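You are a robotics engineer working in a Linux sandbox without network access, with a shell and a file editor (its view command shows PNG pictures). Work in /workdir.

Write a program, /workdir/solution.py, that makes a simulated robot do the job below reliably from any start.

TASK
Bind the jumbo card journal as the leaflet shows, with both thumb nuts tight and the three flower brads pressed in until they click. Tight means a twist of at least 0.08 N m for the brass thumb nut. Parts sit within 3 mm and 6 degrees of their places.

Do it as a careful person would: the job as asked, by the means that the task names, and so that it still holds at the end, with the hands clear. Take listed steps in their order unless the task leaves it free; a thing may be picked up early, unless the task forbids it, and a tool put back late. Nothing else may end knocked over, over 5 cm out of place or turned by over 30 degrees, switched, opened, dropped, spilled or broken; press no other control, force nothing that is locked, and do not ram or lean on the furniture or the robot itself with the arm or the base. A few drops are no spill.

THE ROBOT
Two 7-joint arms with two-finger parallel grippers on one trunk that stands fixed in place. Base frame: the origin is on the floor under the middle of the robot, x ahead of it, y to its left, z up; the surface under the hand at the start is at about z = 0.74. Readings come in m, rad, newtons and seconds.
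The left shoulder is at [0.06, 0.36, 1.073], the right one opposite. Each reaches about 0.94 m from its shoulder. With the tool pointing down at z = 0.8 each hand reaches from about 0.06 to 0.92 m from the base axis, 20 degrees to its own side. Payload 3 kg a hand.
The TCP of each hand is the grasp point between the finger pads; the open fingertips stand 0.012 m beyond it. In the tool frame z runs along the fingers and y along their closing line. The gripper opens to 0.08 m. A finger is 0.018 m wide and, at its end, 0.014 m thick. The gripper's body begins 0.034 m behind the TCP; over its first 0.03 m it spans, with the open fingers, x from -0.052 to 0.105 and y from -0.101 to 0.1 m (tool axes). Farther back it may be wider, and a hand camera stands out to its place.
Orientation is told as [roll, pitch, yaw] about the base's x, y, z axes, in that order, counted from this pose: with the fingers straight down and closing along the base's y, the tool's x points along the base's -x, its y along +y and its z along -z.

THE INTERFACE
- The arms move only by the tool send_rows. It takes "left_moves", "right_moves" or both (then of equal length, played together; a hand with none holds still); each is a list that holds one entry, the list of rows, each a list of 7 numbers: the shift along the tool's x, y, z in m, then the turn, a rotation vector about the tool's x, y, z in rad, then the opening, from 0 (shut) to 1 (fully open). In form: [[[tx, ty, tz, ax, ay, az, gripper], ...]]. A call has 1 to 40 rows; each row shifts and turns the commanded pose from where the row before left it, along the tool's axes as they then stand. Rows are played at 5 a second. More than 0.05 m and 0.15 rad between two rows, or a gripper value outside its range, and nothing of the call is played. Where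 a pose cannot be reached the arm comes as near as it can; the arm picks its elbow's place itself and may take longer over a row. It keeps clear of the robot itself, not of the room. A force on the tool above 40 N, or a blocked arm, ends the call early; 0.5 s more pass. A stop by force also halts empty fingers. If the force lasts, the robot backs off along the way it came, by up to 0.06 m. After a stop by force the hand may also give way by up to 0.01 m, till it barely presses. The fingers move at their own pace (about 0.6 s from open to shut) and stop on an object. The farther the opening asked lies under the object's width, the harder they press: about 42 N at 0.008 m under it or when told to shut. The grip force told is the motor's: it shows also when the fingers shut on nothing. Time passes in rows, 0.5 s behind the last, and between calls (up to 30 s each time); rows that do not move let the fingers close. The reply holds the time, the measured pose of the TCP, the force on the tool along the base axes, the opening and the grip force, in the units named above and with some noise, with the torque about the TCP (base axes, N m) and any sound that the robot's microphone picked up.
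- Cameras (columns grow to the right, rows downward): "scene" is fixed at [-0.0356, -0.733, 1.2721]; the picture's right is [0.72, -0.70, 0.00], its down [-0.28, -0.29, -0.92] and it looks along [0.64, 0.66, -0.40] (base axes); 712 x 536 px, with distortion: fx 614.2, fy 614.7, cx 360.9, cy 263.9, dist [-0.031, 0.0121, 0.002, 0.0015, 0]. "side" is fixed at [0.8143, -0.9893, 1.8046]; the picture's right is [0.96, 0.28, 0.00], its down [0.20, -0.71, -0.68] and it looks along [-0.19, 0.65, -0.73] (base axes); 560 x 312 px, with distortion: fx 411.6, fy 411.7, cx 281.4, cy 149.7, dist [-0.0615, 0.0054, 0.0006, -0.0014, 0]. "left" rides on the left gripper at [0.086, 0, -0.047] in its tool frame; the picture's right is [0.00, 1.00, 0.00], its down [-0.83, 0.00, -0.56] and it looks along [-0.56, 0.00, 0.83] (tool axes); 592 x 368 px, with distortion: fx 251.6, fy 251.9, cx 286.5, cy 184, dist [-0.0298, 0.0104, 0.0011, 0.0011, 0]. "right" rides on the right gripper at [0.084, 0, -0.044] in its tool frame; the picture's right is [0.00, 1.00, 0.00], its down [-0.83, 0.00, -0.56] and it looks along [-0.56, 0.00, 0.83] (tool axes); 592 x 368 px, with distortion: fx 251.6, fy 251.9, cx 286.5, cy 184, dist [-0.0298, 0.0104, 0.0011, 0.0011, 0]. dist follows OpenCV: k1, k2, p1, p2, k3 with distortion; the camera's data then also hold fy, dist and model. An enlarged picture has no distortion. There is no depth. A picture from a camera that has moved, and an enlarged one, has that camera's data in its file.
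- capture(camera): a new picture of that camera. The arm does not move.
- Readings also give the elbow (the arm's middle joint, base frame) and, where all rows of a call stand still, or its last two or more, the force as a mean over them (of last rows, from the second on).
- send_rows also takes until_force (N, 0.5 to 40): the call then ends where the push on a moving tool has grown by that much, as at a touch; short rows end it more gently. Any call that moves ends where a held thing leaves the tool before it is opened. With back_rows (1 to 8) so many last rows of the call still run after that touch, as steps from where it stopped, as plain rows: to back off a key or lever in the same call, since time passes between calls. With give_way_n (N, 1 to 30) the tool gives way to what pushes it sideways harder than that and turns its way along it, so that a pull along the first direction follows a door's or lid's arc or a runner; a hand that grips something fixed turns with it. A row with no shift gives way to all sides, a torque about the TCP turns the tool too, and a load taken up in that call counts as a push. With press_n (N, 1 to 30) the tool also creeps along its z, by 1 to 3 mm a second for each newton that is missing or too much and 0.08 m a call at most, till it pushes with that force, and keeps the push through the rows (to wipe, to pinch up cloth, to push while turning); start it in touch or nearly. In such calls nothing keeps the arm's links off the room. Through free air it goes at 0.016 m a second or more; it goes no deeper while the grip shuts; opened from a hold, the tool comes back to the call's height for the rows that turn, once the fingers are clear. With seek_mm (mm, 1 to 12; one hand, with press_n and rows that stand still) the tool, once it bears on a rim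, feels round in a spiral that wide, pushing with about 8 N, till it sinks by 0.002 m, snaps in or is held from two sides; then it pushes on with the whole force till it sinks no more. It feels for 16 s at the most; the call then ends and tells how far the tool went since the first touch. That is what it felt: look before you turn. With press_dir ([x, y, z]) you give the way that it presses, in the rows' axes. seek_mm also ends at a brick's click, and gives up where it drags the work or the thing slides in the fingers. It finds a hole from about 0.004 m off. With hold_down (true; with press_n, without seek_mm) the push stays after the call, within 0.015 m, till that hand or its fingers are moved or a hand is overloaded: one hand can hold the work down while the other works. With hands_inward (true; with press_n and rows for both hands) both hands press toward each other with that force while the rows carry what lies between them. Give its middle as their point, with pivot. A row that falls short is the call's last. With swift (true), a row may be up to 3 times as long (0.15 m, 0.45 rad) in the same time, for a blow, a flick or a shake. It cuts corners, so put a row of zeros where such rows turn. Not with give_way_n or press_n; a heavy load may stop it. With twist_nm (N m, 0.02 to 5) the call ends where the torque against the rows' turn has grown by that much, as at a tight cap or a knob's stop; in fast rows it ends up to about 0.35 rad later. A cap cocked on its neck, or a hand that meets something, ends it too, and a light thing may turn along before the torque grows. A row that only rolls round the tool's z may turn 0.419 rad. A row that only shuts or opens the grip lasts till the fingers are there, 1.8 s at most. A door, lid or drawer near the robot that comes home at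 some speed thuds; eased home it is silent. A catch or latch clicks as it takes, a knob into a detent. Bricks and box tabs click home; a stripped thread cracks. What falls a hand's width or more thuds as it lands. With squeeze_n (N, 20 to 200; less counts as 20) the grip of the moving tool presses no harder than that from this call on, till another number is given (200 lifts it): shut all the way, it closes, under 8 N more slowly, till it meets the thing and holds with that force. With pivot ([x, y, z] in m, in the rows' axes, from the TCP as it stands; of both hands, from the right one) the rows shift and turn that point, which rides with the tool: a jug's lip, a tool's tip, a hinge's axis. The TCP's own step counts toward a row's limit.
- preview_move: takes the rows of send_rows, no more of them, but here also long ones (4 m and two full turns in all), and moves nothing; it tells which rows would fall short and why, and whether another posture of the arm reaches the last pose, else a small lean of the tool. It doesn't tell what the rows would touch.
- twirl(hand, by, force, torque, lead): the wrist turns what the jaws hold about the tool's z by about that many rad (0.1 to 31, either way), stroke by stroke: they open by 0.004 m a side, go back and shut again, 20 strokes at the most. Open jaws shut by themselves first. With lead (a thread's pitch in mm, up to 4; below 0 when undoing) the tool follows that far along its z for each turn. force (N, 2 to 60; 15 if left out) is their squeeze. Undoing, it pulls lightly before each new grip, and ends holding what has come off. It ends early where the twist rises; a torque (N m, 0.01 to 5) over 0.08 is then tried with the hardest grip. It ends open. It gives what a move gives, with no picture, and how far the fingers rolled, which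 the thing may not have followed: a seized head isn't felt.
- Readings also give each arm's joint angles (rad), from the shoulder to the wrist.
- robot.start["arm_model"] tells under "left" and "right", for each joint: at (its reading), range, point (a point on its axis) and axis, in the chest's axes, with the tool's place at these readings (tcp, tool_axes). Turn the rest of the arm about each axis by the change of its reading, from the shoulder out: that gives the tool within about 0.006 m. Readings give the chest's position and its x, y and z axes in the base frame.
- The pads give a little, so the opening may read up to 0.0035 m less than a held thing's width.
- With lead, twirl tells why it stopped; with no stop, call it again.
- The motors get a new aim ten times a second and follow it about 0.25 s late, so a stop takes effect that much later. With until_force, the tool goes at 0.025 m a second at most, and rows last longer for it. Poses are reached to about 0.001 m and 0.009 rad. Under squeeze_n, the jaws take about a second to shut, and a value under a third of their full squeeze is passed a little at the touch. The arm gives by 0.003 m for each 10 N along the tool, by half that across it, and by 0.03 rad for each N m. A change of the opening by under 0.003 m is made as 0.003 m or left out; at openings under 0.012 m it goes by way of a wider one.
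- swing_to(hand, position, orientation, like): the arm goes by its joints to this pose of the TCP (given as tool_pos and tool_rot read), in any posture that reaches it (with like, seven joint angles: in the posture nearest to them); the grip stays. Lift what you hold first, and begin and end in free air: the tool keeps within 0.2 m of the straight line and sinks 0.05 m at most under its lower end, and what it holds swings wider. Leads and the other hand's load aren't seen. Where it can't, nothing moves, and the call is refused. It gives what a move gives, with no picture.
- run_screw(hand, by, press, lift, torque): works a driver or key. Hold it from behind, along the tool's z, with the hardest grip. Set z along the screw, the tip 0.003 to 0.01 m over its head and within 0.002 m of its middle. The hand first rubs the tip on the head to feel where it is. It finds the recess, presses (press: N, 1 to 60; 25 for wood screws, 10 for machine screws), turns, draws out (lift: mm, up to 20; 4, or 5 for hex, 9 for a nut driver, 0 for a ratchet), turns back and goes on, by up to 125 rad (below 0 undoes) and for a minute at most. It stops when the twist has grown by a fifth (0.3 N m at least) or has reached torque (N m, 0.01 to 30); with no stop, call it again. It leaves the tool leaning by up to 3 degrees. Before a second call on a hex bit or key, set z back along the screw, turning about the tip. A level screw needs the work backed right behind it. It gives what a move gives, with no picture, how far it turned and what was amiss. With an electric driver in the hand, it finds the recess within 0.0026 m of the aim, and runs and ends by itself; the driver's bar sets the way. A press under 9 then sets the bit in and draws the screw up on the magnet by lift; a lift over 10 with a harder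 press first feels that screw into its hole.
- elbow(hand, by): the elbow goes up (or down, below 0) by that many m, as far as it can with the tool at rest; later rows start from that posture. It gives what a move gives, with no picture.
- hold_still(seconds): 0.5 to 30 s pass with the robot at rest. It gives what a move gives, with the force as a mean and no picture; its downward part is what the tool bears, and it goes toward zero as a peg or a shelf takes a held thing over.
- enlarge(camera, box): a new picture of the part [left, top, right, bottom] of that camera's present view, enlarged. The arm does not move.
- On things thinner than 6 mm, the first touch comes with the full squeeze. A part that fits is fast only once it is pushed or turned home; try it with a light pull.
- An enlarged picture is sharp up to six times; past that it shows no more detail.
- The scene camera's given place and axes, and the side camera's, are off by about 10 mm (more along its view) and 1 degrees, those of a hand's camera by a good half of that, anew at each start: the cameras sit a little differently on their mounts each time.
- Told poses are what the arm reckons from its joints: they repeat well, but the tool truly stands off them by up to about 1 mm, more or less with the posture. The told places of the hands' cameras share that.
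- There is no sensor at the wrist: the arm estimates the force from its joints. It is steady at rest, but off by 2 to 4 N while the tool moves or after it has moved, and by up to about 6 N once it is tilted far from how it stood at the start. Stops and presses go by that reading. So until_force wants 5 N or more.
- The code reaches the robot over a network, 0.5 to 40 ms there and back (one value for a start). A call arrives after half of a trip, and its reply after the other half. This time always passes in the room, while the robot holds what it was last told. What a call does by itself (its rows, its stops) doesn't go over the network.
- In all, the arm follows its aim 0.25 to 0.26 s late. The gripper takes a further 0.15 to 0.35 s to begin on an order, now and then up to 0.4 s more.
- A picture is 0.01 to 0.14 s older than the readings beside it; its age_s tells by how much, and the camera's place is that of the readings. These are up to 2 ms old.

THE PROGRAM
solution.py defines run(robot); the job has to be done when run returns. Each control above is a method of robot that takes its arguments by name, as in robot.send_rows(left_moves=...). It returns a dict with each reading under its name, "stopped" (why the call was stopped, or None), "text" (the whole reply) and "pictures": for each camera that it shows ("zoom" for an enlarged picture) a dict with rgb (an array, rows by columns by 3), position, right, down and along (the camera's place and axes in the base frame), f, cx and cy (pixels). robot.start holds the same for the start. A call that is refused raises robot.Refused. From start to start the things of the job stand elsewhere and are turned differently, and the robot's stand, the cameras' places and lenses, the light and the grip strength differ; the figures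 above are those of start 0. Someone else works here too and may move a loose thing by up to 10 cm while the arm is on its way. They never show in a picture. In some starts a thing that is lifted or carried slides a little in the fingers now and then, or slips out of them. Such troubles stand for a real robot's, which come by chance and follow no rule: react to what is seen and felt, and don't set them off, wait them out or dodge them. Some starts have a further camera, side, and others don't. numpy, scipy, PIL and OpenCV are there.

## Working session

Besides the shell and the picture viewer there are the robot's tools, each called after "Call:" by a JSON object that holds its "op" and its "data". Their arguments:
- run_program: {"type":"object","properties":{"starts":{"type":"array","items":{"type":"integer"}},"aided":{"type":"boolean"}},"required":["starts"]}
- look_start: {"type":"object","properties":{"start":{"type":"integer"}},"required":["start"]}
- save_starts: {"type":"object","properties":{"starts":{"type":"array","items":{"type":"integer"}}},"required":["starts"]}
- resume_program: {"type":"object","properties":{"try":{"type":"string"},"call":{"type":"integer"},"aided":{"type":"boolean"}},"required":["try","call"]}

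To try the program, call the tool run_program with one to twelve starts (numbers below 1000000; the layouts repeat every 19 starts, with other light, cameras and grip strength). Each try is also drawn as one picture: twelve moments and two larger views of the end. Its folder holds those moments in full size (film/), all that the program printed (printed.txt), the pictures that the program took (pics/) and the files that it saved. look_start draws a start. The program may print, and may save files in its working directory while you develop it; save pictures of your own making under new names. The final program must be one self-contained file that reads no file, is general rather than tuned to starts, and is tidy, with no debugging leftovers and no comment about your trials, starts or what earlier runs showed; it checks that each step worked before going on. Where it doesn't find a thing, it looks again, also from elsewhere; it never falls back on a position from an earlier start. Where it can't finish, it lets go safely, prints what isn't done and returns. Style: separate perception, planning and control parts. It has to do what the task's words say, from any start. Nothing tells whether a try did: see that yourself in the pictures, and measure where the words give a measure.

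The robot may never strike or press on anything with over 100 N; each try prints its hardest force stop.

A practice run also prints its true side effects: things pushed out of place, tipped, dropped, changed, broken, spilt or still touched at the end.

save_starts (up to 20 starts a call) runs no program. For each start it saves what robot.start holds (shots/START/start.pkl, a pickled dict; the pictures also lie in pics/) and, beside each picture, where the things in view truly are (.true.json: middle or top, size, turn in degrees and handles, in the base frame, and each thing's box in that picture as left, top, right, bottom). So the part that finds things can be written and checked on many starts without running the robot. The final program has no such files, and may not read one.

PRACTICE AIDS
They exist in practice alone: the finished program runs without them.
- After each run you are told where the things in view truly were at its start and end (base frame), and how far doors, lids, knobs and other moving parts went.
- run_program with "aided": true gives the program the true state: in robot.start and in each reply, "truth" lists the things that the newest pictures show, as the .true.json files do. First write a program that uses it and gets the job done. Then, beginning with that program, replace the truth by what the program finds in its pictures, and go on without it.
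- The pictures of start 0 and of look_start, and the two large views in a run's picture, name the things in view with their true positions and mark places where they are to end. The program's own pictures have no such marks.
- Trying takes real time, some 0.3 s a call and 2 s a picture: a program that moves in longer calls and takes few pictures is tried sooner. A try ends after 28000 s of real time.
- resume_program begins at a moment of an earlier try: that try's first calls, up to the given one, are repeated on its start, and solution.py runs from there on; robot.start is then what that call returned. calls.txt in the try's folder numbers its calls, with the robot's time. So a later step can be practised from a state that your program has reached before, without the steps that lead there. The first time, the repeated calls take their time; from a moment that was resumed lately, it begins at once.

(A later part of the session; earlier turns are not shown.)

View /workdir/pics/m.png

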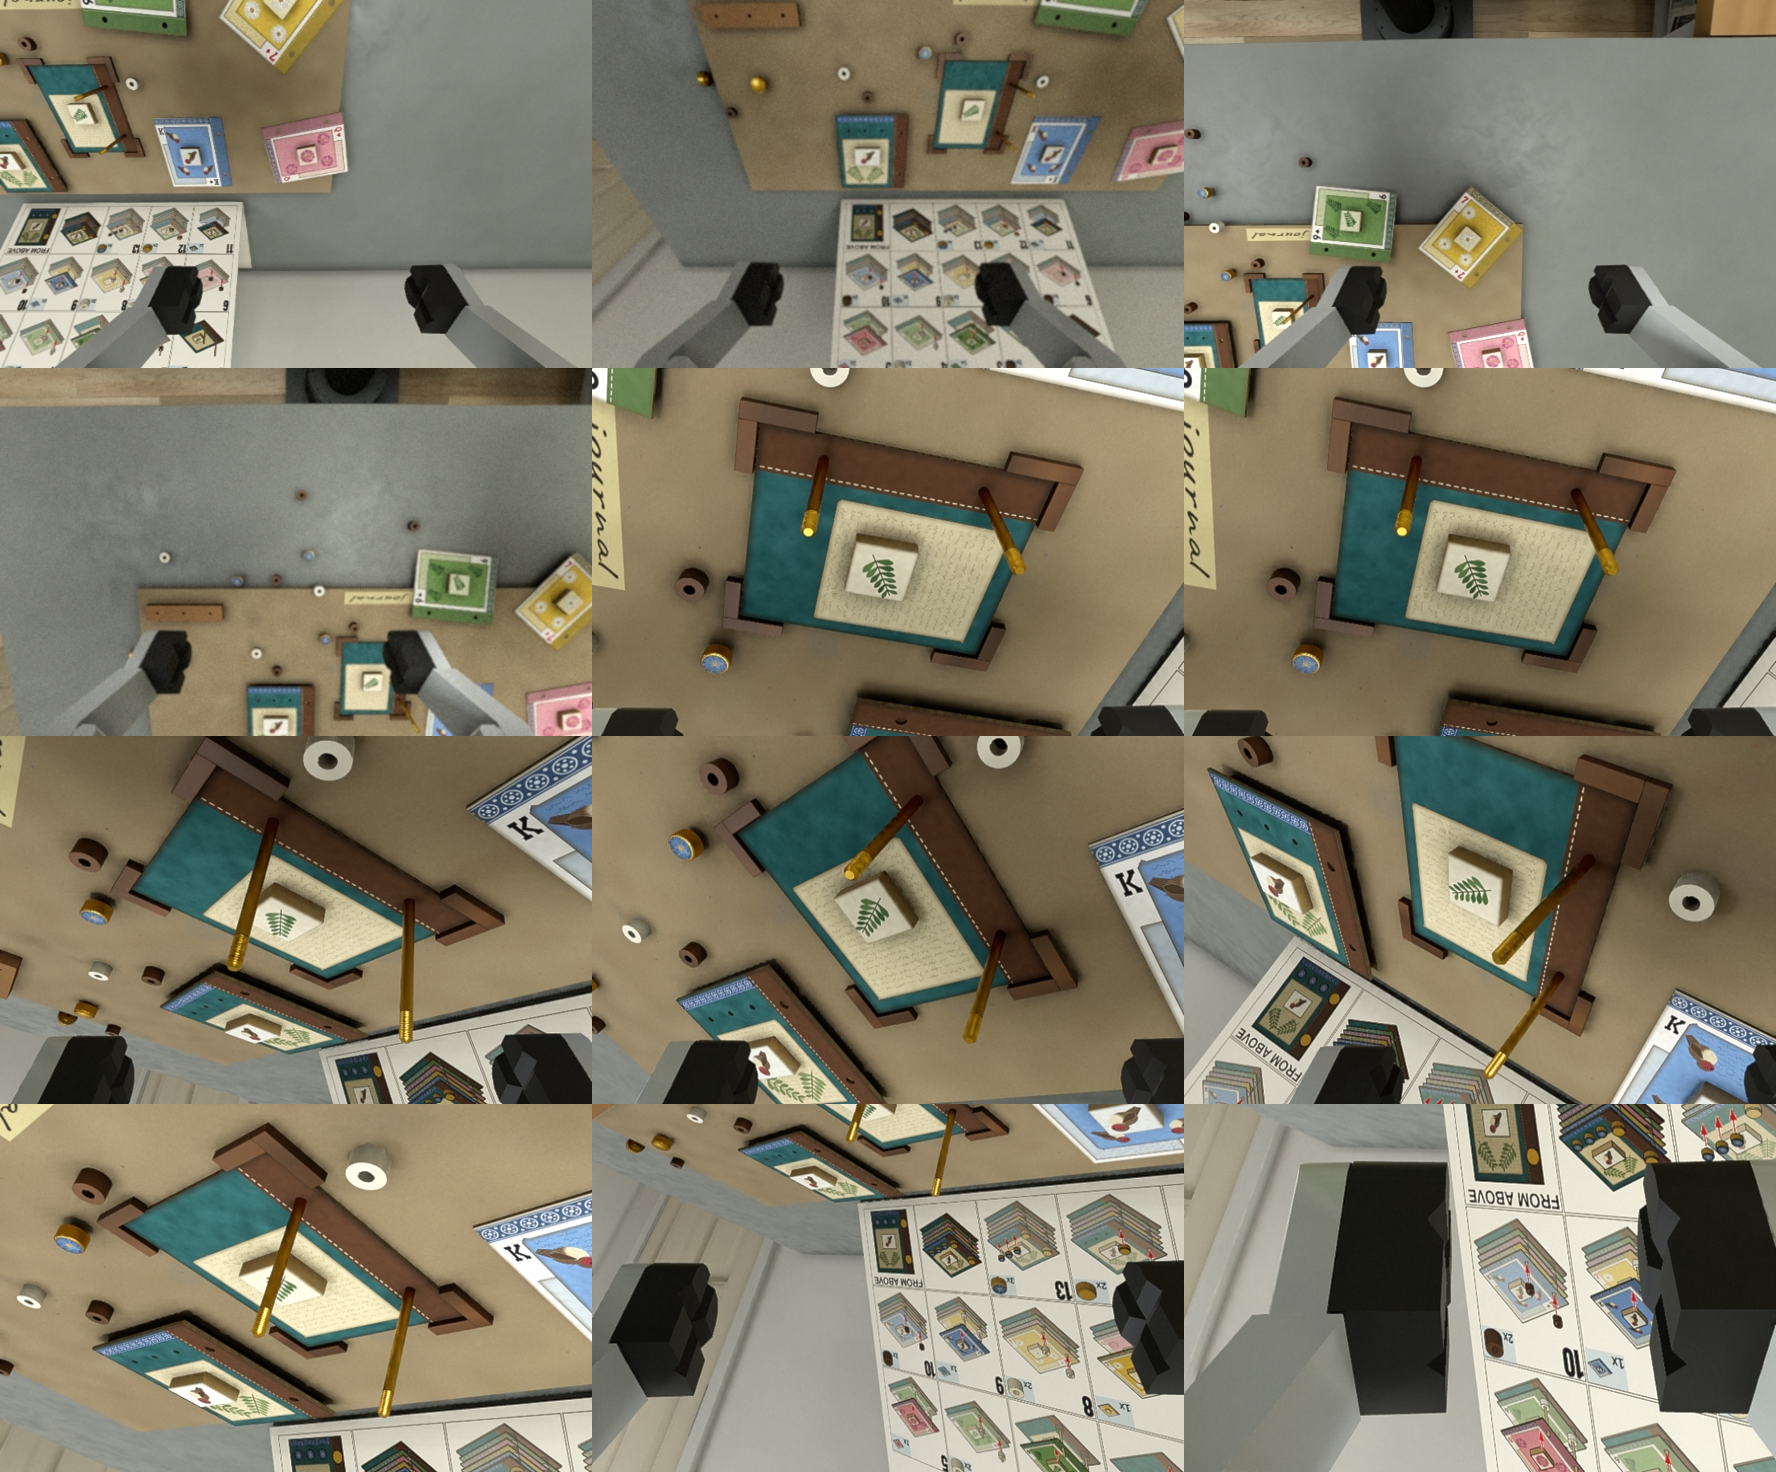

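```bash
cd /workdir
cat > dev/cal0.py <<'E'
import pickle,numpy as np,cv2,sys,time
from scipy.optimize import least_squares
from base0 import *
class View:
    def __init__(s,pic,corr=np.zeros(7)):
        s.rgb=pic['rgb']; R=Rot.from_matrix(np.c_[pic['right'],pic['down'],pic['along']]).as_matrix()
        s.c=np.array(pic['position'])+R@corr[:3]; s.R=R@Rot.from_rotvec(corr[3:6]).as_matrix(); s.f=pic['f']*(1+corr[6]); s.pp=np.array([pic['cx'],pic['cy']])
    def proj(s,P):
        q=(np.asarray(P)-s.c)@s.R; return s.pp+s.f*q[...,:2]/np.maximum(q[...,2:],1e-4)
    def ray(s,uv):
        x=(np.asarray(uv,float)-s.pp)/s.f; r=np.concatenate([x,np.ones(x.shape[:-1]+(1,))],-1)@s.R.T; return r/np.linalg.norm(r,axis=-1,keepdims=True)
    def hit(s,uv,z):
        r=s.ray(uv); return s.c+r*((z-s.c[2])/r[...,2:])
def grid(C,half,res,z):
    a=np.arange(-half,half,res); X,Y=np.meshgrid(C[0]-a,C[1]-a,indexing='ij'); return np.stack([X,Y,np.full_like(X,z)],-1)
def calib(pics,C,usef=False,verbose=True):
    V=[View(p) for p in pics]; G=grid(C,0.16,0.0004,0.754); sift=cv2.SIFT_create(1500,contrastThreshold=0.02); F=[]
    for v in V:
        uv=v.proj(G).astype(np.float32); g=cv2.remap(cv2.cvtColor(v.rgb,cv2.COLOR_RGB2GRAY),uv,None,cv2.INTER_CUBIC)
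        m=((uv[...,0]>8)&(uv[...,1]>8)&(uv[...,0]<v.rgb.shape[1]-8)&(uv[...,1]<v.rgb.shape[0]-8)).astype(np.uint8)
        k,de=sift.detectAndCompute(g,m); pt=np.array([q.pt for q in k]); P=G[0,0]-0.0004*np.c_[pt[:,1],pt[:,0],0*pt[:,0]]
        F.append((P,v.proj(P),de))
    M=[]
    for i in range(len(V)):
        for j in range(i):
            D=2*512**2-2*F[i][2]@F[j][2].T; D[np.linalg.norm(F[i][0][:,None]-F[j][0][None],axis=2)>0.03]=1e9
            o=np.argsort(D,1)[:,:2]; a=np.arange(len(D)); ok=(D[a,o[:,0]]<0.5*D[a,o[:,1]])&(D[a,o[:,0]]<250**2)&(D.argmin(0)[o[:,0]]==a)
            if ok.sum()<12: continue
            A,B=F[i][1][ok],F[j][1][o[ok,0]]
            H,inl=cv2.findHomography(A,B,cv2.RANSAC,4.0); inl=inl.ravel()>0
            if inl.sum()>=10: M.append((i,j,A[inl],B[inl]))
    n=len(V)
    def views(x):
        return [View(p,np.r_[x[:6]+x[7+6*i:13+6*i],x[6]]) for i,p in enumerate(pics)]
    def res(x):
        W=views(x); out=[]
        for i,j,A,B in M:
            a,b=W[i].ray(A),W[j].ray(B); nn=np.cross(a,b); r=nn@(W[i].c-W[j].c)/np.linalg.norm(nn,axis=1)/0.0002
            out.append(r/(1+(r/2)**2)**0.25 )
        e=x[7:].reshape(-1,6)/np.array([3e-4]*3+[7e-4]*3)
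        return np.concatenate(out+[e.ravel(),x[:3]/0.006,x[3:6]/0.012,[x[6]/(0.01 if usef else 1e-6)]])
    s=least_squares(res,np.zeros(7+6*n),x_scale=1e-3,max_nfev=25)
    sd=np.sqrt(np.diag(np.linalg.inv(s.jac.T@s.jac)))[:7]
    if verbose: print(sum(len(m[2]) for m in M),'med %.2f'%np.median(abs(s.fun)),(s.x[:7]*1e3).round(2),'sd',(sd*1e3).round(2),'pv',(s.x[7:].reshape(-1,6).std(0)*1e3).round(2))
    return s.x[:7],views(s.x),M
if __name__=='__main__':
    np.set_printoptions(suppress=True,linewidth=200)
    for st in (0,1,5,6,7,9):
        d=pickle.load(open(f'../runs/005_start{st}/data.pkl','rb'))
        cov=[t for t in d['start']['truth'] if t['name']=='front cover'][0]['centre']; C=[cov[0]-0.063,cov[1]+0.16]
        for h in ('left','right'):
            print(st,h,end=' '); t=time.time()
            x,W,M=calib([c['pic'] for c in d['cal'] if c['hand']==h],C,True)
            Z=[]
            for i,j,A,B in M:
                a,b=W[i].ray(A),W[j].ray(B); nn=np.cross(a,b); tt=(np.cross(W[j].c-W[i].c,b)*nn).sum(1)/(nn*nn).sum(1); Z+=list((W[i].c+a*tt[:,None])[:,2])
            print('    z',np.percentile(Z,[25,50,75]).round(4),round(time.time()-t,1))
E
cd dev; python3 cal0.py
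```

```text
0 left 986 med 0.48 [ -2.67  -2.48 -10.51   3.7    1.32   0.14   8.55] sd [0.32 0.44 1.08 0.91 1.12 1.91 2.72] pv [0.11 0.1  0.38 0.7  0.22 0.49]
    z [0.7504 0.7523 0.7596] 2.7
0 right 1707 med 0.38 [ -1.24  -0.69 -14.92  -6.77   4.15  -8.09   7.03] sd [0.28 0.41 1.07 0.79 0.94 1.68 1.83] pv [0.09 0.13 0.43 0.48 0.3  0.15]
    z [0.7513 0.7524 0.7608] 2.7
1 left 1291 med 0.23 [-5.07  1.73  4.55  3.32 -5.12  8.55  5.99] sd [0.43 0.42 1.12 1.1  1.37 2.27 3.  ] pv [0.49 0.3  0.38 0.85 2.29 0.88]
    z [0.7506 0.7586 0.7619] 3.0
1 right 1303 med 0.49 [ -0.62  -0.27  -1.72 -11.56   3.77   1.17  14.05] sd [0.35 0.43 1.13 0.92 1.21 1.88 2.72] pv [0.22 0.15 0.55 0.62 0.6  0.23]
    z [0.7515 0.7526 0.7603] 2.4
5 left 1829 med 0.36 [  3.01   5.54  -6.46 -10.71  -3.33   1.     5.51] sd [0.26 0.41 0.96 0.76 0.98 1.55 1.8 ] pv [0.41 0.26 0.42 0.57 0.95 1.3 ]
    z [0.7533 0.7539 0.755 ] 2.5
5 right 1900 med 0.35 [ 0.1  -4.54 -9.07  3.44  6.76 -4.81 14.3 ] sd [0.38 0.4  1.15 0.98 1.17 1.67 2.93] pv [0.26 0.16 0.54 0.58 0.53 0.23]
    z [0.7509 0.7513 0.7589] 3.0
6 left 1449 med 0.35 [  0.32  -3.07   6.04 -11.09   6.47   5.94  14.16] sd [0.29 0.41 0.98 0.85 1.11 1.95 2.36] pv [0.14 0.26 0.37 0.56 0.38 0.49]
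    z [0.7493 0.7502 0.7561] 2.1
6 right 1951 med 0.29 [ 6.26 -0.42  9.02 -2.58  9.97 -8.88  7.6 ] sd [0.26 0.38 0.87 0.66 1.11 1.84 1.9 ] pv [0.12 0.17 0.3  0.63 0.4  0.54]
    z [0.7524 0.7528 0.7618] 2.5
7 left 1328 med 0.41 [-1.14  3.34  1.39 -2.6  -0.64  4.62  5.07] sd [0.38 0.43 1.1  0.96 1.24 2.01 2.38] pv [0.13 0.15 0.39 0.48 0.48 0.25]
    z [0.7509 0.7518 0.7594] 2.2
7 right 1750 med 0.28 [ -2.37   2.77   4.9  -10.05   4.91   2.33   9.79] sd [0.26 0.39 0.94 0.69 1.02 1.78 2.02] pv [0.2  0.1  0.28 0.42 0.18 0.49]
    z [0.7513 0.7517 0.7608] 2.4
9 left 1644 med 0.31 [-0.86 -3.54 14.15 -5.38 -5.65 -3.38  6.55] sd [0.26 0.4  0.89 0.81 1.05 1.67 2.34] pv [0.08 0.13 0.23 0.52 0.21 0.25]
    z [0.7513 0.7523 0.7598] 2.4
9 right 1662 med 0.31 [  2.23  -2.44   0.97 -12.23   6.1   -4.2    8.71] sd [0.28 0.39 0.97 0.73 1.19 2.13 2.19] pv [0.13 0.13 0.25 0.58 0.18 0.43]
    z [0.7514 0.7519 0.7608] 2.5
```

```bash
cd /workdir; cat > dev/base1.py <<'E'
import numpy as np, cv2, pickle, time
from scipy.spatial.transform import Rotation as Rot
R0=np.diag([-1.,1,-1])
def rpy2R(r): return Rot.from_euler('xyz',r).as_matrix()@R0
def R2rpy(R): return Rot.from_matrix(R@R0).as_euler('xyz')
CAMR=np.array([[0,1,0],[-0.8266,0,-0.5628],[-0.5628,0,0.8266]]).T
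class Arm:
    def __init__(s,robot,hand):
        s.r=robot; s.h=hand; s.upd(robot.start); s.g=robot.start[hand+'_finger_gap']/0.08
    def upd(s,d):
        s.p=s.mp=np.array(d[s.h+'_tool_pos']); s.R=s.mR=rpy2R(d[s.h+'_tool_rot']); s.last=d; s.gap=d[s.h+'_finger_gap']
    def rows(s,p,R,g,step=0.04,astep=0.12):
        rv=Rot.from_matrix(s.R.T@R).as_rotvec()
        n=max(1,int(np.ceil(max(np.linalg.norm(p-s.p)/step,np.linalg.norm(rv)/astep))))
        w=np.ones(n) if n<3 else np.r_[0.5,np.ones(n-1),0.5,0.2]; w=w/w.sum()
        out=[];Rc=s.R
        for a in w:
            out.append([*(Rc.T@(p-s.p)*a),*(rv*a),g]); Rc=Rc@Rot.from_rotvec(rv*a).as_matrix()
        return [[float(v) for v in r] for r in out]
    def send(s,rows,**k):
        d=s.r.send_rows(**{s.h+'_moves':[[[float(v) for v in r] for r in rows]]},**k); s.upd(d); s.g=rows[-1][6]
        if d['stopped']: print('STOP',d['stopped'])
        return d
    def go(s,p=None,R=None,g=None,step=0.04,astep=0.12,still=0,**k):
        p=s.p if p is None else np.array(p,float); R=s.R if R is None else R; g=s.g if g is None else g
        rows=s.rows(p,R,min(g,1),step,astep)+[[0,0,0,0,0,0,min(g,1)]]*still
        for i in range(0,len(rows),40):
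            d=s.send(rows[i:i+40],**k)
            if d['stopped']: break
        return d
    def grip(s,g,n=3,**k): return s.send([[0,0,0,0,0,0,g]]*n,**k)
    def show(s,tag=''):
        d=s.last; h=s.h; print(tag,d['time_s'],*[d.get(h+k) for k in ('_tool_pos','_tool_rot','_contact_force','_wrist_torque','_finger_gap','_gripper_force')],{k:v for k,v in d.items() if not k.startswith(('left','right','chest')) and k not in ('text','stopped','pictures','truth','time_s')})
def zoom(robot,arm,P,rad):
    pic=robot.start['pictures'][arm.h] if arm.h in robot.start['pictures'] else dict(f=251.6,cx=286.5,cy=184)
    Rc=arm.mR@CAMR; c=arm.mp+arm.mR@[0.086,0,-0.047]
    q=Rc.T@(np.array(P)-c)
    u=pic['cx']+pic['f']*q[0]/q[2]; v=pic['cy']+pic['f']*q[1]/q[2]; h=min(184,max(pic['f']*rad/q[2],30)); w=h*1.6
    u=np.clip(u,w,592-w); v=np.clip(v,h,368-h)
    return robot.enlarge(camera=arm.h,box=[int(max(0,u-w)),int(max(0,v-h)),int(min(592,u+w)),int(min(368,v+h))])
def szoom(robot,P,rad,cam='scene'):
    pic=robot.start['pictures'][cam] if cam in robot.start['pictures'] else robot.capture(camera=cam)['pictures'][cam]; d=np.array(P)-pic['position']
    z=d@pic['along']; u=pic['cx']+pic['f']*(d@pic['right'])/z; v=pic['cy']+pic['f']*(d@pic['down'])/z; h=pic['f']*rad/z; w=h*1.33
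    return robot.enlarge(camera=cam,box=[int(max(0,u-w)),int(max(0,v-h)),int(u+w),int(v+h)])
def view(robot,arm,P,dist,pitch,yaw,off=0.0,side=0):
    R=rpy2R([0,pitch,yaw]); a=R@(CAMR@np.array([side,np.sin(off),np.cos(off)]))
    c=np.array(P)-a*dist
    return arm.go(c-R@np.array([0.086,0,-0.047]),R,still=3)
E
cat dev/base1.py > solution.py; cat >> solution.py <<'E'
def run(robot):
    L=Arm(robot,'left');R=Arm(robot,'right')
    out={'start':robot.start,'cal':[],'fing':[]}
    def rec(k,A,d,cam='zoom'): out[k].append(dict(hand=A.h,pic=d['pictures'][cam],p=A.mp,R=A.mR,q=A.last[A.h+'_joint angles'],gap=A.last[A.h+'_finger_gap']))
    print(robot.preview_move(right_moves=[[[-0.2,0,0.1,0,0,0,1],[-0.2,0,0.1,0,0,0,1],[0.2,0,0,0,0,3,1],[0,0,0,0,0,-6,1]]]))
    print(robot.preview_move(right_moves=[[[-0.1,0,0.1,0,0,0,1]]]))
    cov=[t for t in robot.start['truth'] if t['name']=='front cover'][0]['centre']
    C=np.array([cov[0]-0.063,cov[1]+0.16,0.76])
    for A,s in ((L,1),(R,-1)):
        O=R if A is L else L
        O.go([0.45,-s*0.45,1.05],rpy2R([0,0,0]))
        for pitch,yaw,dist,off,side in ((0,-s*1.9,0.2,-0.1,0),(0,-s*1.5,0.17,-0.35,0),(0.3,-s*1.5,0.2,0.1,0.5),(0.3,-s*1.5,0.2,0.1,-0.5),(0.3,-s*0.4,0.22,0.3,0),(-0.2,-s*0.4,0.22,-0.2,0),(0,0,0.2,-0.3,0.6),(0,0,0.2,-0.3,-0.6),(0,s*1.1,0.2,-0.1,0),(0,s*1.1,0.22,0.35,0),(0,0,0.36,0,0)):
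            view(robot,A,C,dist,pitch,yaw,off,side)
            rec('cal',A,zoom(robot,A,C,0.07))
        A.go([0.5,s*0.55,0.95],rpy2R([0,0.3,s*0.7]))
        for g in (1,0.6,0.2):
            A.grip(g,4)
            for sg in (-1,1): rec('fing',A,zoom(robot,A,A.p+A.R@[0,sg*(g*0.04+0.006),0.002],0.017))
        A.grip(1)
    pickle.dump(out,open('data.pkl','wb'))
E
```

```text
(no output)
```

Call:
{"op": "run_program", "data": {"starts": [4,9,10,13], "aided": true}}

```text
start 4: the program ran to its end; ended at 91 s after 70 calls; force stops 0; side effects: none; picture: runs/006_start4/film.png
truly, at the start (base frame, m): brown spacer bead middle [0.625, -0.087, 0.754], turned 163.0 degrees; brown spacer bead middle [0.458, -0.025, 0.744], turned 156.0 degrees; green fern page middle [0.538, 0.163, 0.755], turned -88.0 degrees; white spacer bead middle [0.779, 0.002, 0.754], turned 61.0 degrees; white spacer bead middle [0.547, 0.014, 0.754], turned 99.0 degrees; pink aster page middle [0.783, 0.358, 0.755], turned 130.0 degrees; brown spacer bead middle [0.707, -0.346, 0.754], turned 179.0 degrees; brown spacer bead middle [0.504, -0.068, 0.744], turned -57.0 degrees; yellow daisy page middle [0.524, 0.359, 0.755], turned 93.0 degrees; white spacer bead middle [0.63, -0.157, 0.754], turned -166.0 degrees; white spacer bead middle [0.499, -0.183, 0.744], turned -156.0 degrees; blue finch page middle [0.737, 0.165, 0.755], turned -90.0 degrees; brown spacer bead middle [0.531, -0.336, 0.754], turned 155.0 degrees; brown spacer bead middle [0.481, -0.273, 0.744], turned 143.0 degrees; front cover middle [0.737, -0.13, 0.764], turned -90.0 degrees; brass thumb nut middle [0.653, -0.247, 0.757], turned 89.0 degrees
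truly, at the end (base frame, m): brown spacer bead middle [0.625, -0.087, 0.754], turned 163.0 degrees; brown spacer bead middle [0.458, -0.025, 0.744], turned 156.0 degrees; green fern page middle [0.538, 0.163, 0.755], turned -88.0 degrees; white spacer bead middle [0.779, 0.002, 0.754], turned 61.0 degrees; white spacer bead middle [0.547, 0.014, 0.754], turned 99.0 degrees; pink aster page middle [0.783, 0.358, 0.755], turned 130.0 degrees; brown spacer bead middle [0.707, -0.346, 0.754], turned 179.0 degrees; brown spacer bead middle [0.504, -0.068, 0.744], turned -57.0 degrees; yellow daisy page middle [0.524, 0.359, 0.755], turned 93.0 degrees; white spacer bead middle [0.63, -0.157, 0.754], turned -166.0 degrees; white spacer bead middle [0.499, -0.183, 0.744], turned -156.0 degrees; blue finch page middle [0.737, 0.165, 0.755], turned -90.0 degrees; brown spacer bead middle [0.531, -0.336, 0.754], turned 155.0 degrees; brown spacer bead middle [0.481, -0.273, 0.744], turned 143.0 degrees; front cover middle [0.737, -0.13, 0.764], turned -90.0 degrees; brass thumb nut middle [0.653, -0.247, 0.757], turned 89.0 degrees
63]}], 'pictures': {}}
{'stopped': None, 'text': 'every row is in reach', 'every row is in reach': '', 'truth': [{'name': 'brown spacer bead', 'centre': [0.625, -0.087, 0.754], 'size': [0.015, 0.015, 0.009], 'yaw': 163.0, 'tilt': 0, 'foot_top_z': [0.75, 0.759]}, {'name': 'brown spacer bead', 'centre': [0.458, -0.025, 0.744], 'size': [0.015, 0.015, 0.009], 'yaw': 156.0, 'tilt': 0, 'foot_top_z': [0.74, 0.749]}, {'name': 'green fern page', 'centre': [0.538, 0.163, 0.755], 'size': [0.104, 0.124, 0.01], 'yaw': -88.0, 'tilt': 0, 'foot_top_z': [0.75, 0.76]}, {'name': 'white spacer bead', 'centre': [0.779, 0.002, 0.754], 'size': [0.015, 0.015, 0.009], 'yaw':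 61.0, 'tilt': 0, 'foot_top_z': [0.75, 0.759]}, {'name': 'white spacer bead', 'centre': [0.547, 0.014, 0.754], 'size': [0.015, 0.015, 0.009], 'yaw': 99.0, 'tilt': 0, 'foot_top_z': [0.75, 0.759]}, {'name': 'pink aster page', 'centre': [0.783, 0.358, 0.755], 'size': [0.104, 0.124, 0.01], 'yaw': 130.0, 'tilt': 0, 'foot_top_z': [0.75, 0.761]}, {'name': 'brown spacer bead', 'centre': [0.707, -0.346, 0.754], 'size': [0.015, 0.015, 0.009], 'yaw': 179.0, 'tilt': 0, 'foot_top_z': [0.75, 0.759]}, {'name': 'brown spacer bead', 'centre': [0.504, -0.068, 0.744], 'size': [0.015, 0.015, 0.009], 'yaw': -57.0, 'tilt': 0, 'foot_top_z': [0.74, 0.749]}, {'name': 'yellow daisy page', 'centre': [0.524, 0.359, 0.755], 'size': [0.104, 0.124, 0.01], 'yaw': 93.0, 'tilt': 0, 'foot_top_z': [0.75, 0.761]}, {'name': 'white spacer bead', 'centre': [0.63, -0.157, 0.754], 'size': [0.015, 0.015, 0.009], 'yaw': -166.0, 'tilt': 0, 'foot_top_z': [0.75, 0.759]}, {'name': 'white spacer bead', 'centre': [0.499, -0.183, 0.744], 'size': [0.015, 0.015, 0.009], 'yaw': -156.0, 'tilt': 0, 'foot_top_z': [0.74, 0.749]}, {'name': 'blue finch page', 'centre': [0.737, 0.165, 0.755], 'size': [0.104, 0.124, 0.01], 'yaw': -90.0, 'tilt': 0, 'foot_top_z': [0.75, 0.76]}, {'name': 'brown spacer bead', 'centre': [0.531, -0.336, 0.754], 'size': [0.015, 0.015, 0.009], 'yaw': 155.0, 'tilt': 0, 'foot_top_z': [0.75, 0.759]}, {'name': 'brown spacer bead', 'centre': [0.481, -0.273, 0.744], 'size': [0.015, 0.015, 0.009], 'yaw': 143.0, 'tilt': 0, 'foot_top_z': [0.74, 0.749]}, {'name': 'front cover', 'centre': [0.737, -0.13, 0.764], 'size': [0.108, 0.13, 0.011], 'yaw': -90.0, 'tilt': 0, 'foot_top_z': [0.758, 0.769]}, {'name': 'brass thumb nut', 'centre': [0.653, -0.247, 0.757], 'size': [0.021, 0.021, 0.013], 'yaw': 89.0, 'tilt': 0, 'foot_top_z':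 [0.75, 0.763]}], 'pictures': {}}

start 9: the program ran to its end; ended at 88 s after 70 calls; force stops 0; side effects: none; picture: runs/006_start9/film.png
truly, at the start (base frame, m): brown spacer bead middle [0.629, -0.094, 0.754], turned -76.0 degrees; brown spacer bead middle [0.56, 0.043, 0.754], turned 169.0 degrees; green fern page middle [0.593, 0.165, 0.755], turned -90.0 degrees; white spacer bead middle [0.759, 0.045, 0.754], turned 44.0 degrees; white spacer bead middle [0.384, -0.237, 0.744], turned -22.0 degrees; pink aster page middle [0.728, 0.327, 0.755], turned 83.0 degrees; brown spacer bead middle [0.691, -0.357, 0.748], turned -16.0 degrees; brown spacer bead middle [0.473, 0.048, 0.744], turned -50.0 degrees; yellow daisy page middle [0.569, 0.331, 0.755], turned -169.0 degrees; white spacer bead middle [0.623, -0.147, 0.754], turned 38.0 degrees; white spacer bead middle [0.502, 0.192, 0.747], turned -83.0 degrees; blue finch page middle [0.737, 0.165, 0.755], turned -90.0 degrees; brown spacer bead middle [0.571, -0.282, 0.754], turned -14.0 degrees; brown spacer bead middle [0.46, 0.008, 0.744], turned 54.0 degrees; front cover middle [0.737, -0.13, 0.764], turned -90.0 degrees; brass thumb nut middle [0.683, -0.238, 0.757], turned 33.0 degrees
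truly, at the end (base frame, m): brown spacer bead middle [0.629, -0.094, 0.754], turned -76.0 degrees; brown spacer bead middle [0.56, 0.043, 0.754], turned 169.0 degrees; green fern page middle [0.593, 0.165, 0.755], turned -90.0 degrees; white spacer bead middle [0.759, 0.045, 0.754], turned 44.0 degrees; white spacer bead middle [0.384, -0.237, 0.744], turned -22.0 degrees; pink aster page middle [0.728, 0.327, 0.755], turned 83.0 degrees; brown spacer bead middle [0.691, -0.357, 0.748], turned -16.0 degrees; brown spacer bead middle [0.473, 0.048, 0.744], turned -50.0 degrees; yellow daisy page middle [0.569, 0.331, 0.755], turned -169.0 degrees; white spacer bead middle [0.623, -0.147, 0.754], turned 38.0 degrees; white spacer bead middle [0.502, 0.192, 0.747], turned -83.0 degrees; blue finch page middle [0.737, 0.165, 0.755], turned -90.0 degrees; brown spacer bead middle [0.571, -0.282, 0.754], turned -14.0 degrees; brown spacer bead middle [0.46, 0.008, 0.744], turned 54.0 degrees; front cover middle [0.737, -0.13, 0.764], turned -90.0 degrees; brass thumb nut middle [0.683, -0.238, 0.757], turned 33.0 degrees
 0.763]}], 'pictures': {}}
{'stopped': None, 'text': 'every row is in reach', 'every row is in reach': '', 'truth': [{'name': 'brown spacer bead', 'centre': [0.629, -0.094, 0.754], 'size': [0.015, 0.015, 0.009], 'yaw': -76.0, 'tilt': 0, 'foot_top_z': [0.75, 0.759]}, {'name': 'brown spacer bead', 'centre': [0.56, 0.043, 0.754], 'size': [0.015, 0.015, 0.009], 'yaw': 169.0, 'tilt': 0, 'foot_top_z': [0.75, 0.759]}, {'name': 'green fern page', 'centre': [0.593, 0.165, 0.755], 'size': [0.104, 0.124, 0.01], 'yaw': -90.0, 'tilt': 0, 'foot_top_z': [0.75, 0.76]}, {'name': 'white spacer bead', 'centre': [0.759, 0.045, 0.754], 'size': [0.015, 0.015, 0.009], 'yaw':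 44.0, 'tilt': 0, 'foot_top_z': [0.75, 0.759]}, {'name': 'white spacer bead', 'centre': [0.384, -0.237, 0.744], 'size': [0.015, 0.015, 0.009], 'yaw': -22.0, 'tilt': 0, 'foot_top_z': [0.74, 0.749]}, {'name': 'pink aster page', 'centre': [0.728, 0.327, 0.755], 'size': [0.104, 0.124, 0.01], 'yaw': 83.0, 'tilt': 0, 'foot_top_z': [0.75, 0.76]}, {'name': 'brown spacer bead', 'centre': [0.691, -0.357, 0.748], 'size': [0.015, 0.015, 0.009], 'yaw': -16.0, 'tilt': 49, 'foot_top_z': [0.738, 0.759]}, {'name': 'brown spacer bead', 'centre': [0.473, 0.048, 0.744], 'size': [0.015, 0.015, 0.009], 'yaw': -50.0, 'tilt': 0, 'foot_top_z': [0.74, 0.749]}, {'name': 'yellow daisy page', 'centre': [0.569, 0.331, 0.755], 'size': [0.104, 0.124, 0.01], 'yaw': -169.0, 'tilt': 0, 'foot_top_z': [0.75, 0.76]}, {'name': 'white spacer bead', 'centre': [0.623, -0.147, 0.754], 'size': [0.015, 0.015, 0.009], 'yaw': 38.0, 'tilt': 0, 'foot_top_z': [0.75, 0.759]}, {'name': 'white spacer bead', 'centre': [0.502, 0.192, 0.747], 'size': [0.015, 0.015, 0.009], 'yaw': -83.0, 'tilt': 90, 'foot_top_z': [0.737, 0.757]}, {'name': 'blue finch page', 'centre': [0.737, 0.165, 0.755], 'size': [0.104, 0.124, 0.01], 'yaw': -90.0, 'tilt': 0, 'foot_top_z': [0.75, 0.76]}, {'name': 'brown spacer bead', 'centre': [0.571, -0.282, 0.754], 'size': [0.015, 0.015, 0.009], 'yaw': -14.0, 'tilt': 0, 'foot_top_z': [0.75, 0.759]}, {'name': 'brown spacer bead', 'centre': [0.46, 0.008, 0.744], 'size': [0.015, 0.015, 0.009], 'yaw': 54.0, 'tilt': 0, 'foot_top_z': [0.74, 0.749]}, {'name': 'front cover', 'centre': [0.737, -0.13, 0.764], 'size': [0.108, 0.13, 0.011], 'yaw': -90.0, 'tilt': 0, 'foot_top_z': [0.758, 0.769]}, {'name': 'brass thumb nut', 'centre': [0.683, -0.238, 0.757], 'size': [0.021, 0.021, 0.013], 'yaw': 33.0, 'tilt': 0, 'foot_top_z':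 [0.75, 0.763]}], 'pictures': {}}

start 10: the program ran to its end; ended at 89 s after 70 calls; force stops 0; side effects: none; picture: runs/006_start10/film.png
truly, at the start (base frame, m): brown spacer bead middle [0.796, 0.082, 0.754], turned 112.0 degrees; brown spacer bead middle [0.501, 0.01, 0.744], turned -53.0 degrees; green fern page middle [0.593, 0.165, 0.755], turned -90.0 degrees; white spacer bead middle [0.635, -0.164, 0.754], turned -90.0 degrees; white spacer bead middle [0.366, -0.224, 0.744], turned -77.0 degrees; pink aster page middle [0.741, 0.328, 0.755], turned 91.0 degrees; brown spacer bead middle [0.673, -0.305, 0.754], turned 36.0 degrees; brown spacer bead middle [0.594, -0.14, 0.754], turned 2.0 degrees; yellow daisy page middle [0.566, 0.317, 0.755], turned 102.0 degrees; white spacer bead middle [0.766, 0.026, 0.754], turned 96.0 degrees; white spacer bead middle [0.408, 0.032, 0.744], turned -113.0 degrees; blue finch page middle [0.737, 0.165, 0.755], turned -90.0 degrees; brown spacer bead middle [0.548, -0.177, 0.754], turned 107.0 degrees; brown spacer bead middle [0.553, 0.008, 0.754], turned 169.0 degrees; front cover middle [0.737, -0.13, 0.764], turned -90.0 degrees; brass thumb nut middle [0.84, -0.243, 0.747], turned 70.0 degrees
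truly, at the end (base frame, m): brown spacer bead middle [0.796, 0.082, 0.754], turned 112.0 degrees; brown spacer bead middle [0.501, 0.01, 0.744], turned -53.0 degrees; green fern page middle [0.593, 0.165, 0.755], turned -90.0 degrees; white spacer bead middle [0.635, -0.164, 0.754], turned -90.0 degrees; white spacer bead middle [0.366, -0.224, 0.744], turned -77.0 degrees; pink aster page middle [0.741, 0.328, 0.755], turned 91.0 degrees; brown spacer bead middle [0.673, -0.305, 0.754], turned 36.0 degrees; brown spacer bead middle [0.594, -0.14, 0.754], turned 2.0 degrees; yellow daisy page middle [0.566, 0.317, 0.755], turned 102.0 degrees; white spacer bead middle [0.766, 0.026, 0.754], turned 96.0 degrees; white spacer bead middle [0.408, 0.032, 0.744], turned -113.0 degrees; blue finch page middle [0.737, 0.165, 0.755], turned -90.0 degrees; brown spacer bead middle [0.548, -0.177, 0.754], turned 107.0 degrees; brown spacer bead middle [0.553, 0.008, 0.754], turned 169.0 degrees; front cover middle [0.737, -0.13, 0.764], turned -90.0 degrees; brass thumb nut middle [0.84, -0.243, 0.747], turned 70.0 degrees
.74, 0.753]}], 'pictures': {}}
{'stopped': None, 'text': 'every row is in reach', 'every row is in reach': '', 'truth': [{'name': 'brown spacer bead', 'centre': [0.796, 0.082, 0.754], 'size': [0.015, 0.015, 0.009], 'yaw': 112.0, 'tilt': 0, 'foot_top_z': [0.75, 0.759]}, {'name': 'brown spacer bead', 'centre': [0.501, 0.01, 0.744], 'size': [0.015, 0.015, 0.009], 'yaw': -53.0, 'tilt': 0, 'foot_top_z': [0.74, 0.749]}, {'name': 'green fern page', 'centre': [0.593, 0.165, 0.755], 'size': [0.104, 0.124, 0.01], 'yaw': -90.0, 'tilt': 0, 'foot_top_z': [0.75, 0.76]}, {'name': 'white spacer bead', 'centre': [0.635, -0.164, 0.754], 'size': [0.015, 0.015, 0.009], 'yaw':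 -90.0, 'tilt': 0, 'foot_top_z': [0.75, 0.759]}, {'name': 'white spacer bead', 'centre': [0.366, -0.224, 0.744], 'size': [0.015, 0.015, 0.009], 'yaw': -77.0, 'tilt': 0, 'foot_top_z': [0.74, 0.749]}, {'name': 'pink aster page', 'centre': [0.741, 0.328, 0.755], 'size': [0.104, 0.124, 0.01], 'yaw': 91.0, 'tilt': 0, 'foot_top_z': [0.75, 0.76]}, {'name': 'brown spacer bead', 'centre': [0.673, -0.305, 0.754], 'size': [0.015, 0.015, 0.009], 'yaw': 36.0, 'tilt': 0, 'foot_top_z': [0.75, 0.759]}, {'name': 'brown spacer bead', 'centre': [0.594, -0.14, 0.754], 'size': [0.015, 0.015, 0.009], 'yaw': 2.0, 'tilt': 0, 'foot_top_z': [0.75, 0.759]}, {'name': 'yellow daisy page', 'centre': [0.566, 0.317, 0.755], 'size': [0.104, 0.124, 0.01], 'yaw': 102.0, 'tilt': 0, 'foot_top_z': [0.75, 0.76]}, {'name': 'white spacer bead', 'centre': [0.766, 0.026, 0.754], 'size': [0.015, 0.015, 0.009], 'yaw': 96.0, 'tilt': 0, 'foot_top_z': [0.75, 0.759]}, {'name': 'white spacer bead', 'centre': [0.408, 0.032, 0.744], 'size': [0.015, 0.015, 0.009], 'yaw': -113.0, 'tilt': 0, 'foot_top_z': [0.74, 0.749]}, {'name': 'blue finch page', 'centre': [0.737, 0.165, 0.755], 'size': [0.104, 0.124, 0.01], 'yaw': -90.0, 'tilt': 0, 'foot_top_z': [0.75, 0.76]}, {'name': 'brown spacer bead', 'centre': [0.548, -0.177, 0.754], 'size': [0.015, 0.015, 0.009], 'yaw': 107.0, 'tilt': 0, 'foot_top_z': [0.75, 0.759]}, {'name': 'brown spacer bead', 'centre': [0.553, 0.008, 0.754], 'size': [0.015, 0.015, 0.009], 'yaw': 169.0, 'tilt': 0, 'foot_top_z': [0.75, 0.759]}, {'name': 'front cover', 'centre': [0.737, -0.13, 0.764], 'size': [0.108, 0.13, 0.011], 'yaw': -90.0, 'tilt': 0, 'foot_top_z': [0.758, 0.769]}, {'name': 'brass thumb nut', 'centre': [0.84, -0.243, 0.747], 'size': [0.021, 0.021, 0.013], 'yaw': 70.0, 'tilt': 180, 'foot_top_z':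 [0.74, 0.753]}], 'pictures': {}}

start 13: the program ran to its end; ended at 89 s after 70 calls; force stops 0; side effects: none; picture: runs/006_start13/film.png
truly, at the start (base frame, m): brown spacer bead middle [0.809, 0.029, 0.754], turned 12.0 degrees; brown spacer bead middle [0.582, -0.218, 0.754], turned 5.0 degrees; green fern page middle [0.593, 0.165, 0.755], turned -90.0 degrees; white spacer bead middle [0.615, -0.172, 0.754], turned 85.0 degrees; white spacer bead middle [0.557, 0.035, 0.754], turned 157.0 degrees; pink aster page middle [0.73, 0.357, 0.755], turned 89.0 degrees; brown spacer bead middle [0.655, -0.303, 0.754], turned 26.0 degrees; brown spacer bead middle [0.47, 0.04, 0.744], turned -52.0 degrees; yellow daisy page middle [0.593, 0.3, 0.755], turned -90.0 degrees; white spacer bead middle [0.788, -0.013, 0.754], turned 57.0 degrees; white spacer bead middle [0.502, 0.17, 0.744], turned -82.0 degrees; blue finch page middle [0.737, 0.165, 0.755], turned -90.0 degrees; brown spacer bead middle [0.453, -0.231, 0.744], turned 20.0 degrees; brown spacer bead middle [0.373, -0.111, 0.744], turned 103.0 degrees; front cover middle [0.737, -0.13, 0.764], turned -90.0 degrees; brass thumb nut middle [0.789, -0.29, 0.757], turned 8.0 degrees
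truly, at the end (base frame, m): brown spacer bead middle [0.809, 0.029, 0.754], turned 12.0 degrees; brown spacer bead middle [0.582, -0.218, 0.754], turned 5.0 degrees; green fern page middle [0.593, 0.165, 0.755], turned -90.0 degrees; white spacer bead middle [0.615, -0.172, 0.754], turned 85.0 degrees; white spacer bead middle [0.557, 0.035, 0.754], turned 157.0 degrees; pink aster page middle [0.73, 0.357, 0.755], turned 89.0 degrees; brown spacer bead middle [0.655, -0.303, 0.754], turned 26.0 degrees; brown spacer bead middle [0.47, 0.04, 0.744], turned -52.0 degrees; yellow daisy page middle [0.593, 0.3, 0.755], turned -90.0 degrees; white spacer bead middle [0.788, -0.013, 0.754], turned 57.0 degrees; white spacer bead middle [0.502, 0.17, 0.744], turned -82.0 degrees; blue finch page middle [0.737, 0.165, 0.755], turned -90.0 degrees; brown spacer bead middle [0.453, -0.231, 0.744], turned 20.0 degrees; brown spacer bead middle [0.373, -0.111, 0.744], turned 103.0 degrees; front cover middle [0.737, -0.13, 0.764], turned -90.0 degrees; brass thumb nut middle [0.789, -0.29, 0.757], turned 8.0 degrees
top_z': [0.75, 0.763]}], 'pictures': {}}
{'stopped': None, 'text': 'every row is in reach', 'every row is in reach': '', 'truth': [{'name': 'brown spacer bead', 'centre': [0.809, 0.029, 0.754], 'size': [0.015, 0.015, 0.009], 'yaw': 12.0, 'tilt': 0, 'foot_top_z': [0.75, 0.759]}, {'name': 'brown spacer bead', 'centre': [0.582, -0.218, 0.754], 'size': [0.015, 0.015, 0.009], 'yaw': 5.0, 'tilt': 0, 'foot_top_z': [0.75, 0.759]}, {'name': 'green fern page', 'centre': [0.593, 0.165, 0.755], 'size': [0.104, 0.124, 0.01], 'yaw': -90.0, 'tilt': 0, 'foot_top_z': [0.75, 0.76]}, {'name': 'white spacer bead', 'centre': [0.615, -0.172, 0.754], 'size': [0.015, 0.015, 0.009], 'yaw':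 85.0, 'tilt': 0, 'foot_top_z': [0.75, 0.759]}, {'name': 'white spacer bead', 'centre': [0.557, 0.035, 0.754], 'size': [0.015, 0.015, 0.009], 'yaw': 157.0, 'tilt': 0, 'foot_top_z': [0.75, 0.759]}, {'name': 'pink aster page', 'centre': [0.73, 0.357, 0.755], 'size': [0.104, 0.124, 0.01], 'yaw': 89.0, 'tilt': 0, 'foot_top_z': [0.75, 0.76]}, {'name': 'brown spacer bead', 'centre': [0.655, -0.303, 0.754], 'size': [0.015, 0.015, 0.009], 'yaw': 26.0, 'tilt': 0, 'foot_top_z': [0.75, 0.759]}, {'name': 'brown spacer bead', 'centre': [0.47, 0.04, 0.744], 'size': [0.015, 0.015, 0.009], 'yaw': -52.0, 'tilt': 0, 'foot_top_z': [0.74, 0.749]}, {'name': 'yellow daisy page', 'centre': [0.593, 0.3, 0.755], 'size': [0.104, 0.124, 0.01], 'yaw': -90.0, 'tilt': 0, 'foot_top_z': [0.75, 0.76]}, {'name': 'white spacer bead', 'centre': [0.788, -0.013, 0.754], 'size': [0.015, 0.015, 0.009], 'yaw': 57.0, 'tilt': 0, 'foot_top_z': [0.75, 0.759]}, {'name': 'white spacer bead', 'centre': [0.502, 0.17, 0.744], 'size': [0.015, 0.015, 0.009], 'yaw': -82.0, 'tilt': 0, 'foot_top_z': [0.74, 0.749]}, {'name': 'blue finch page', 'centre': [0.737, 0.165, 0.755], 'size': [0.104, 0.124, 0.01], 'yaw': -90.0, 'tilt': 0, 'foot_top_z': [0.75, 0.76]}, {'name': 'brown spacer bead', 'centre': [0.453, -0.231, 0.744], 'size': [0.015, 0.015, 0.009], 'yaw': 20.0, 'tilt': 0, 'foot_top_z': [0.74, 0.749]}, {'name': 'brown spacer bead', 'centre': [0.373, -0.111, 0.744], 'size': [0.015, 0.015, 0.009], 'yaw': 103.0, 'tilt': 0, 'foot_top_z': [0.74, 0.749]}, {'name': 'front cover', 'centre': [0.737, -0.13, 0.764], 'size': [0.108, 0.13, 0.011], 'yaw': -90.0, 'tilt': 0, 'foot_top_z': [0.758, 0.769]}, {'name': 'brass thumb nut', 'centre': [0.789, -0.29, 0.757], 'size': [0.021, 0.021, 0.013], 'yaw': 8.0, 'tilt': 0, 'foot_top_z': [0.75,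 0.763]}], 'pictures': {}}
```

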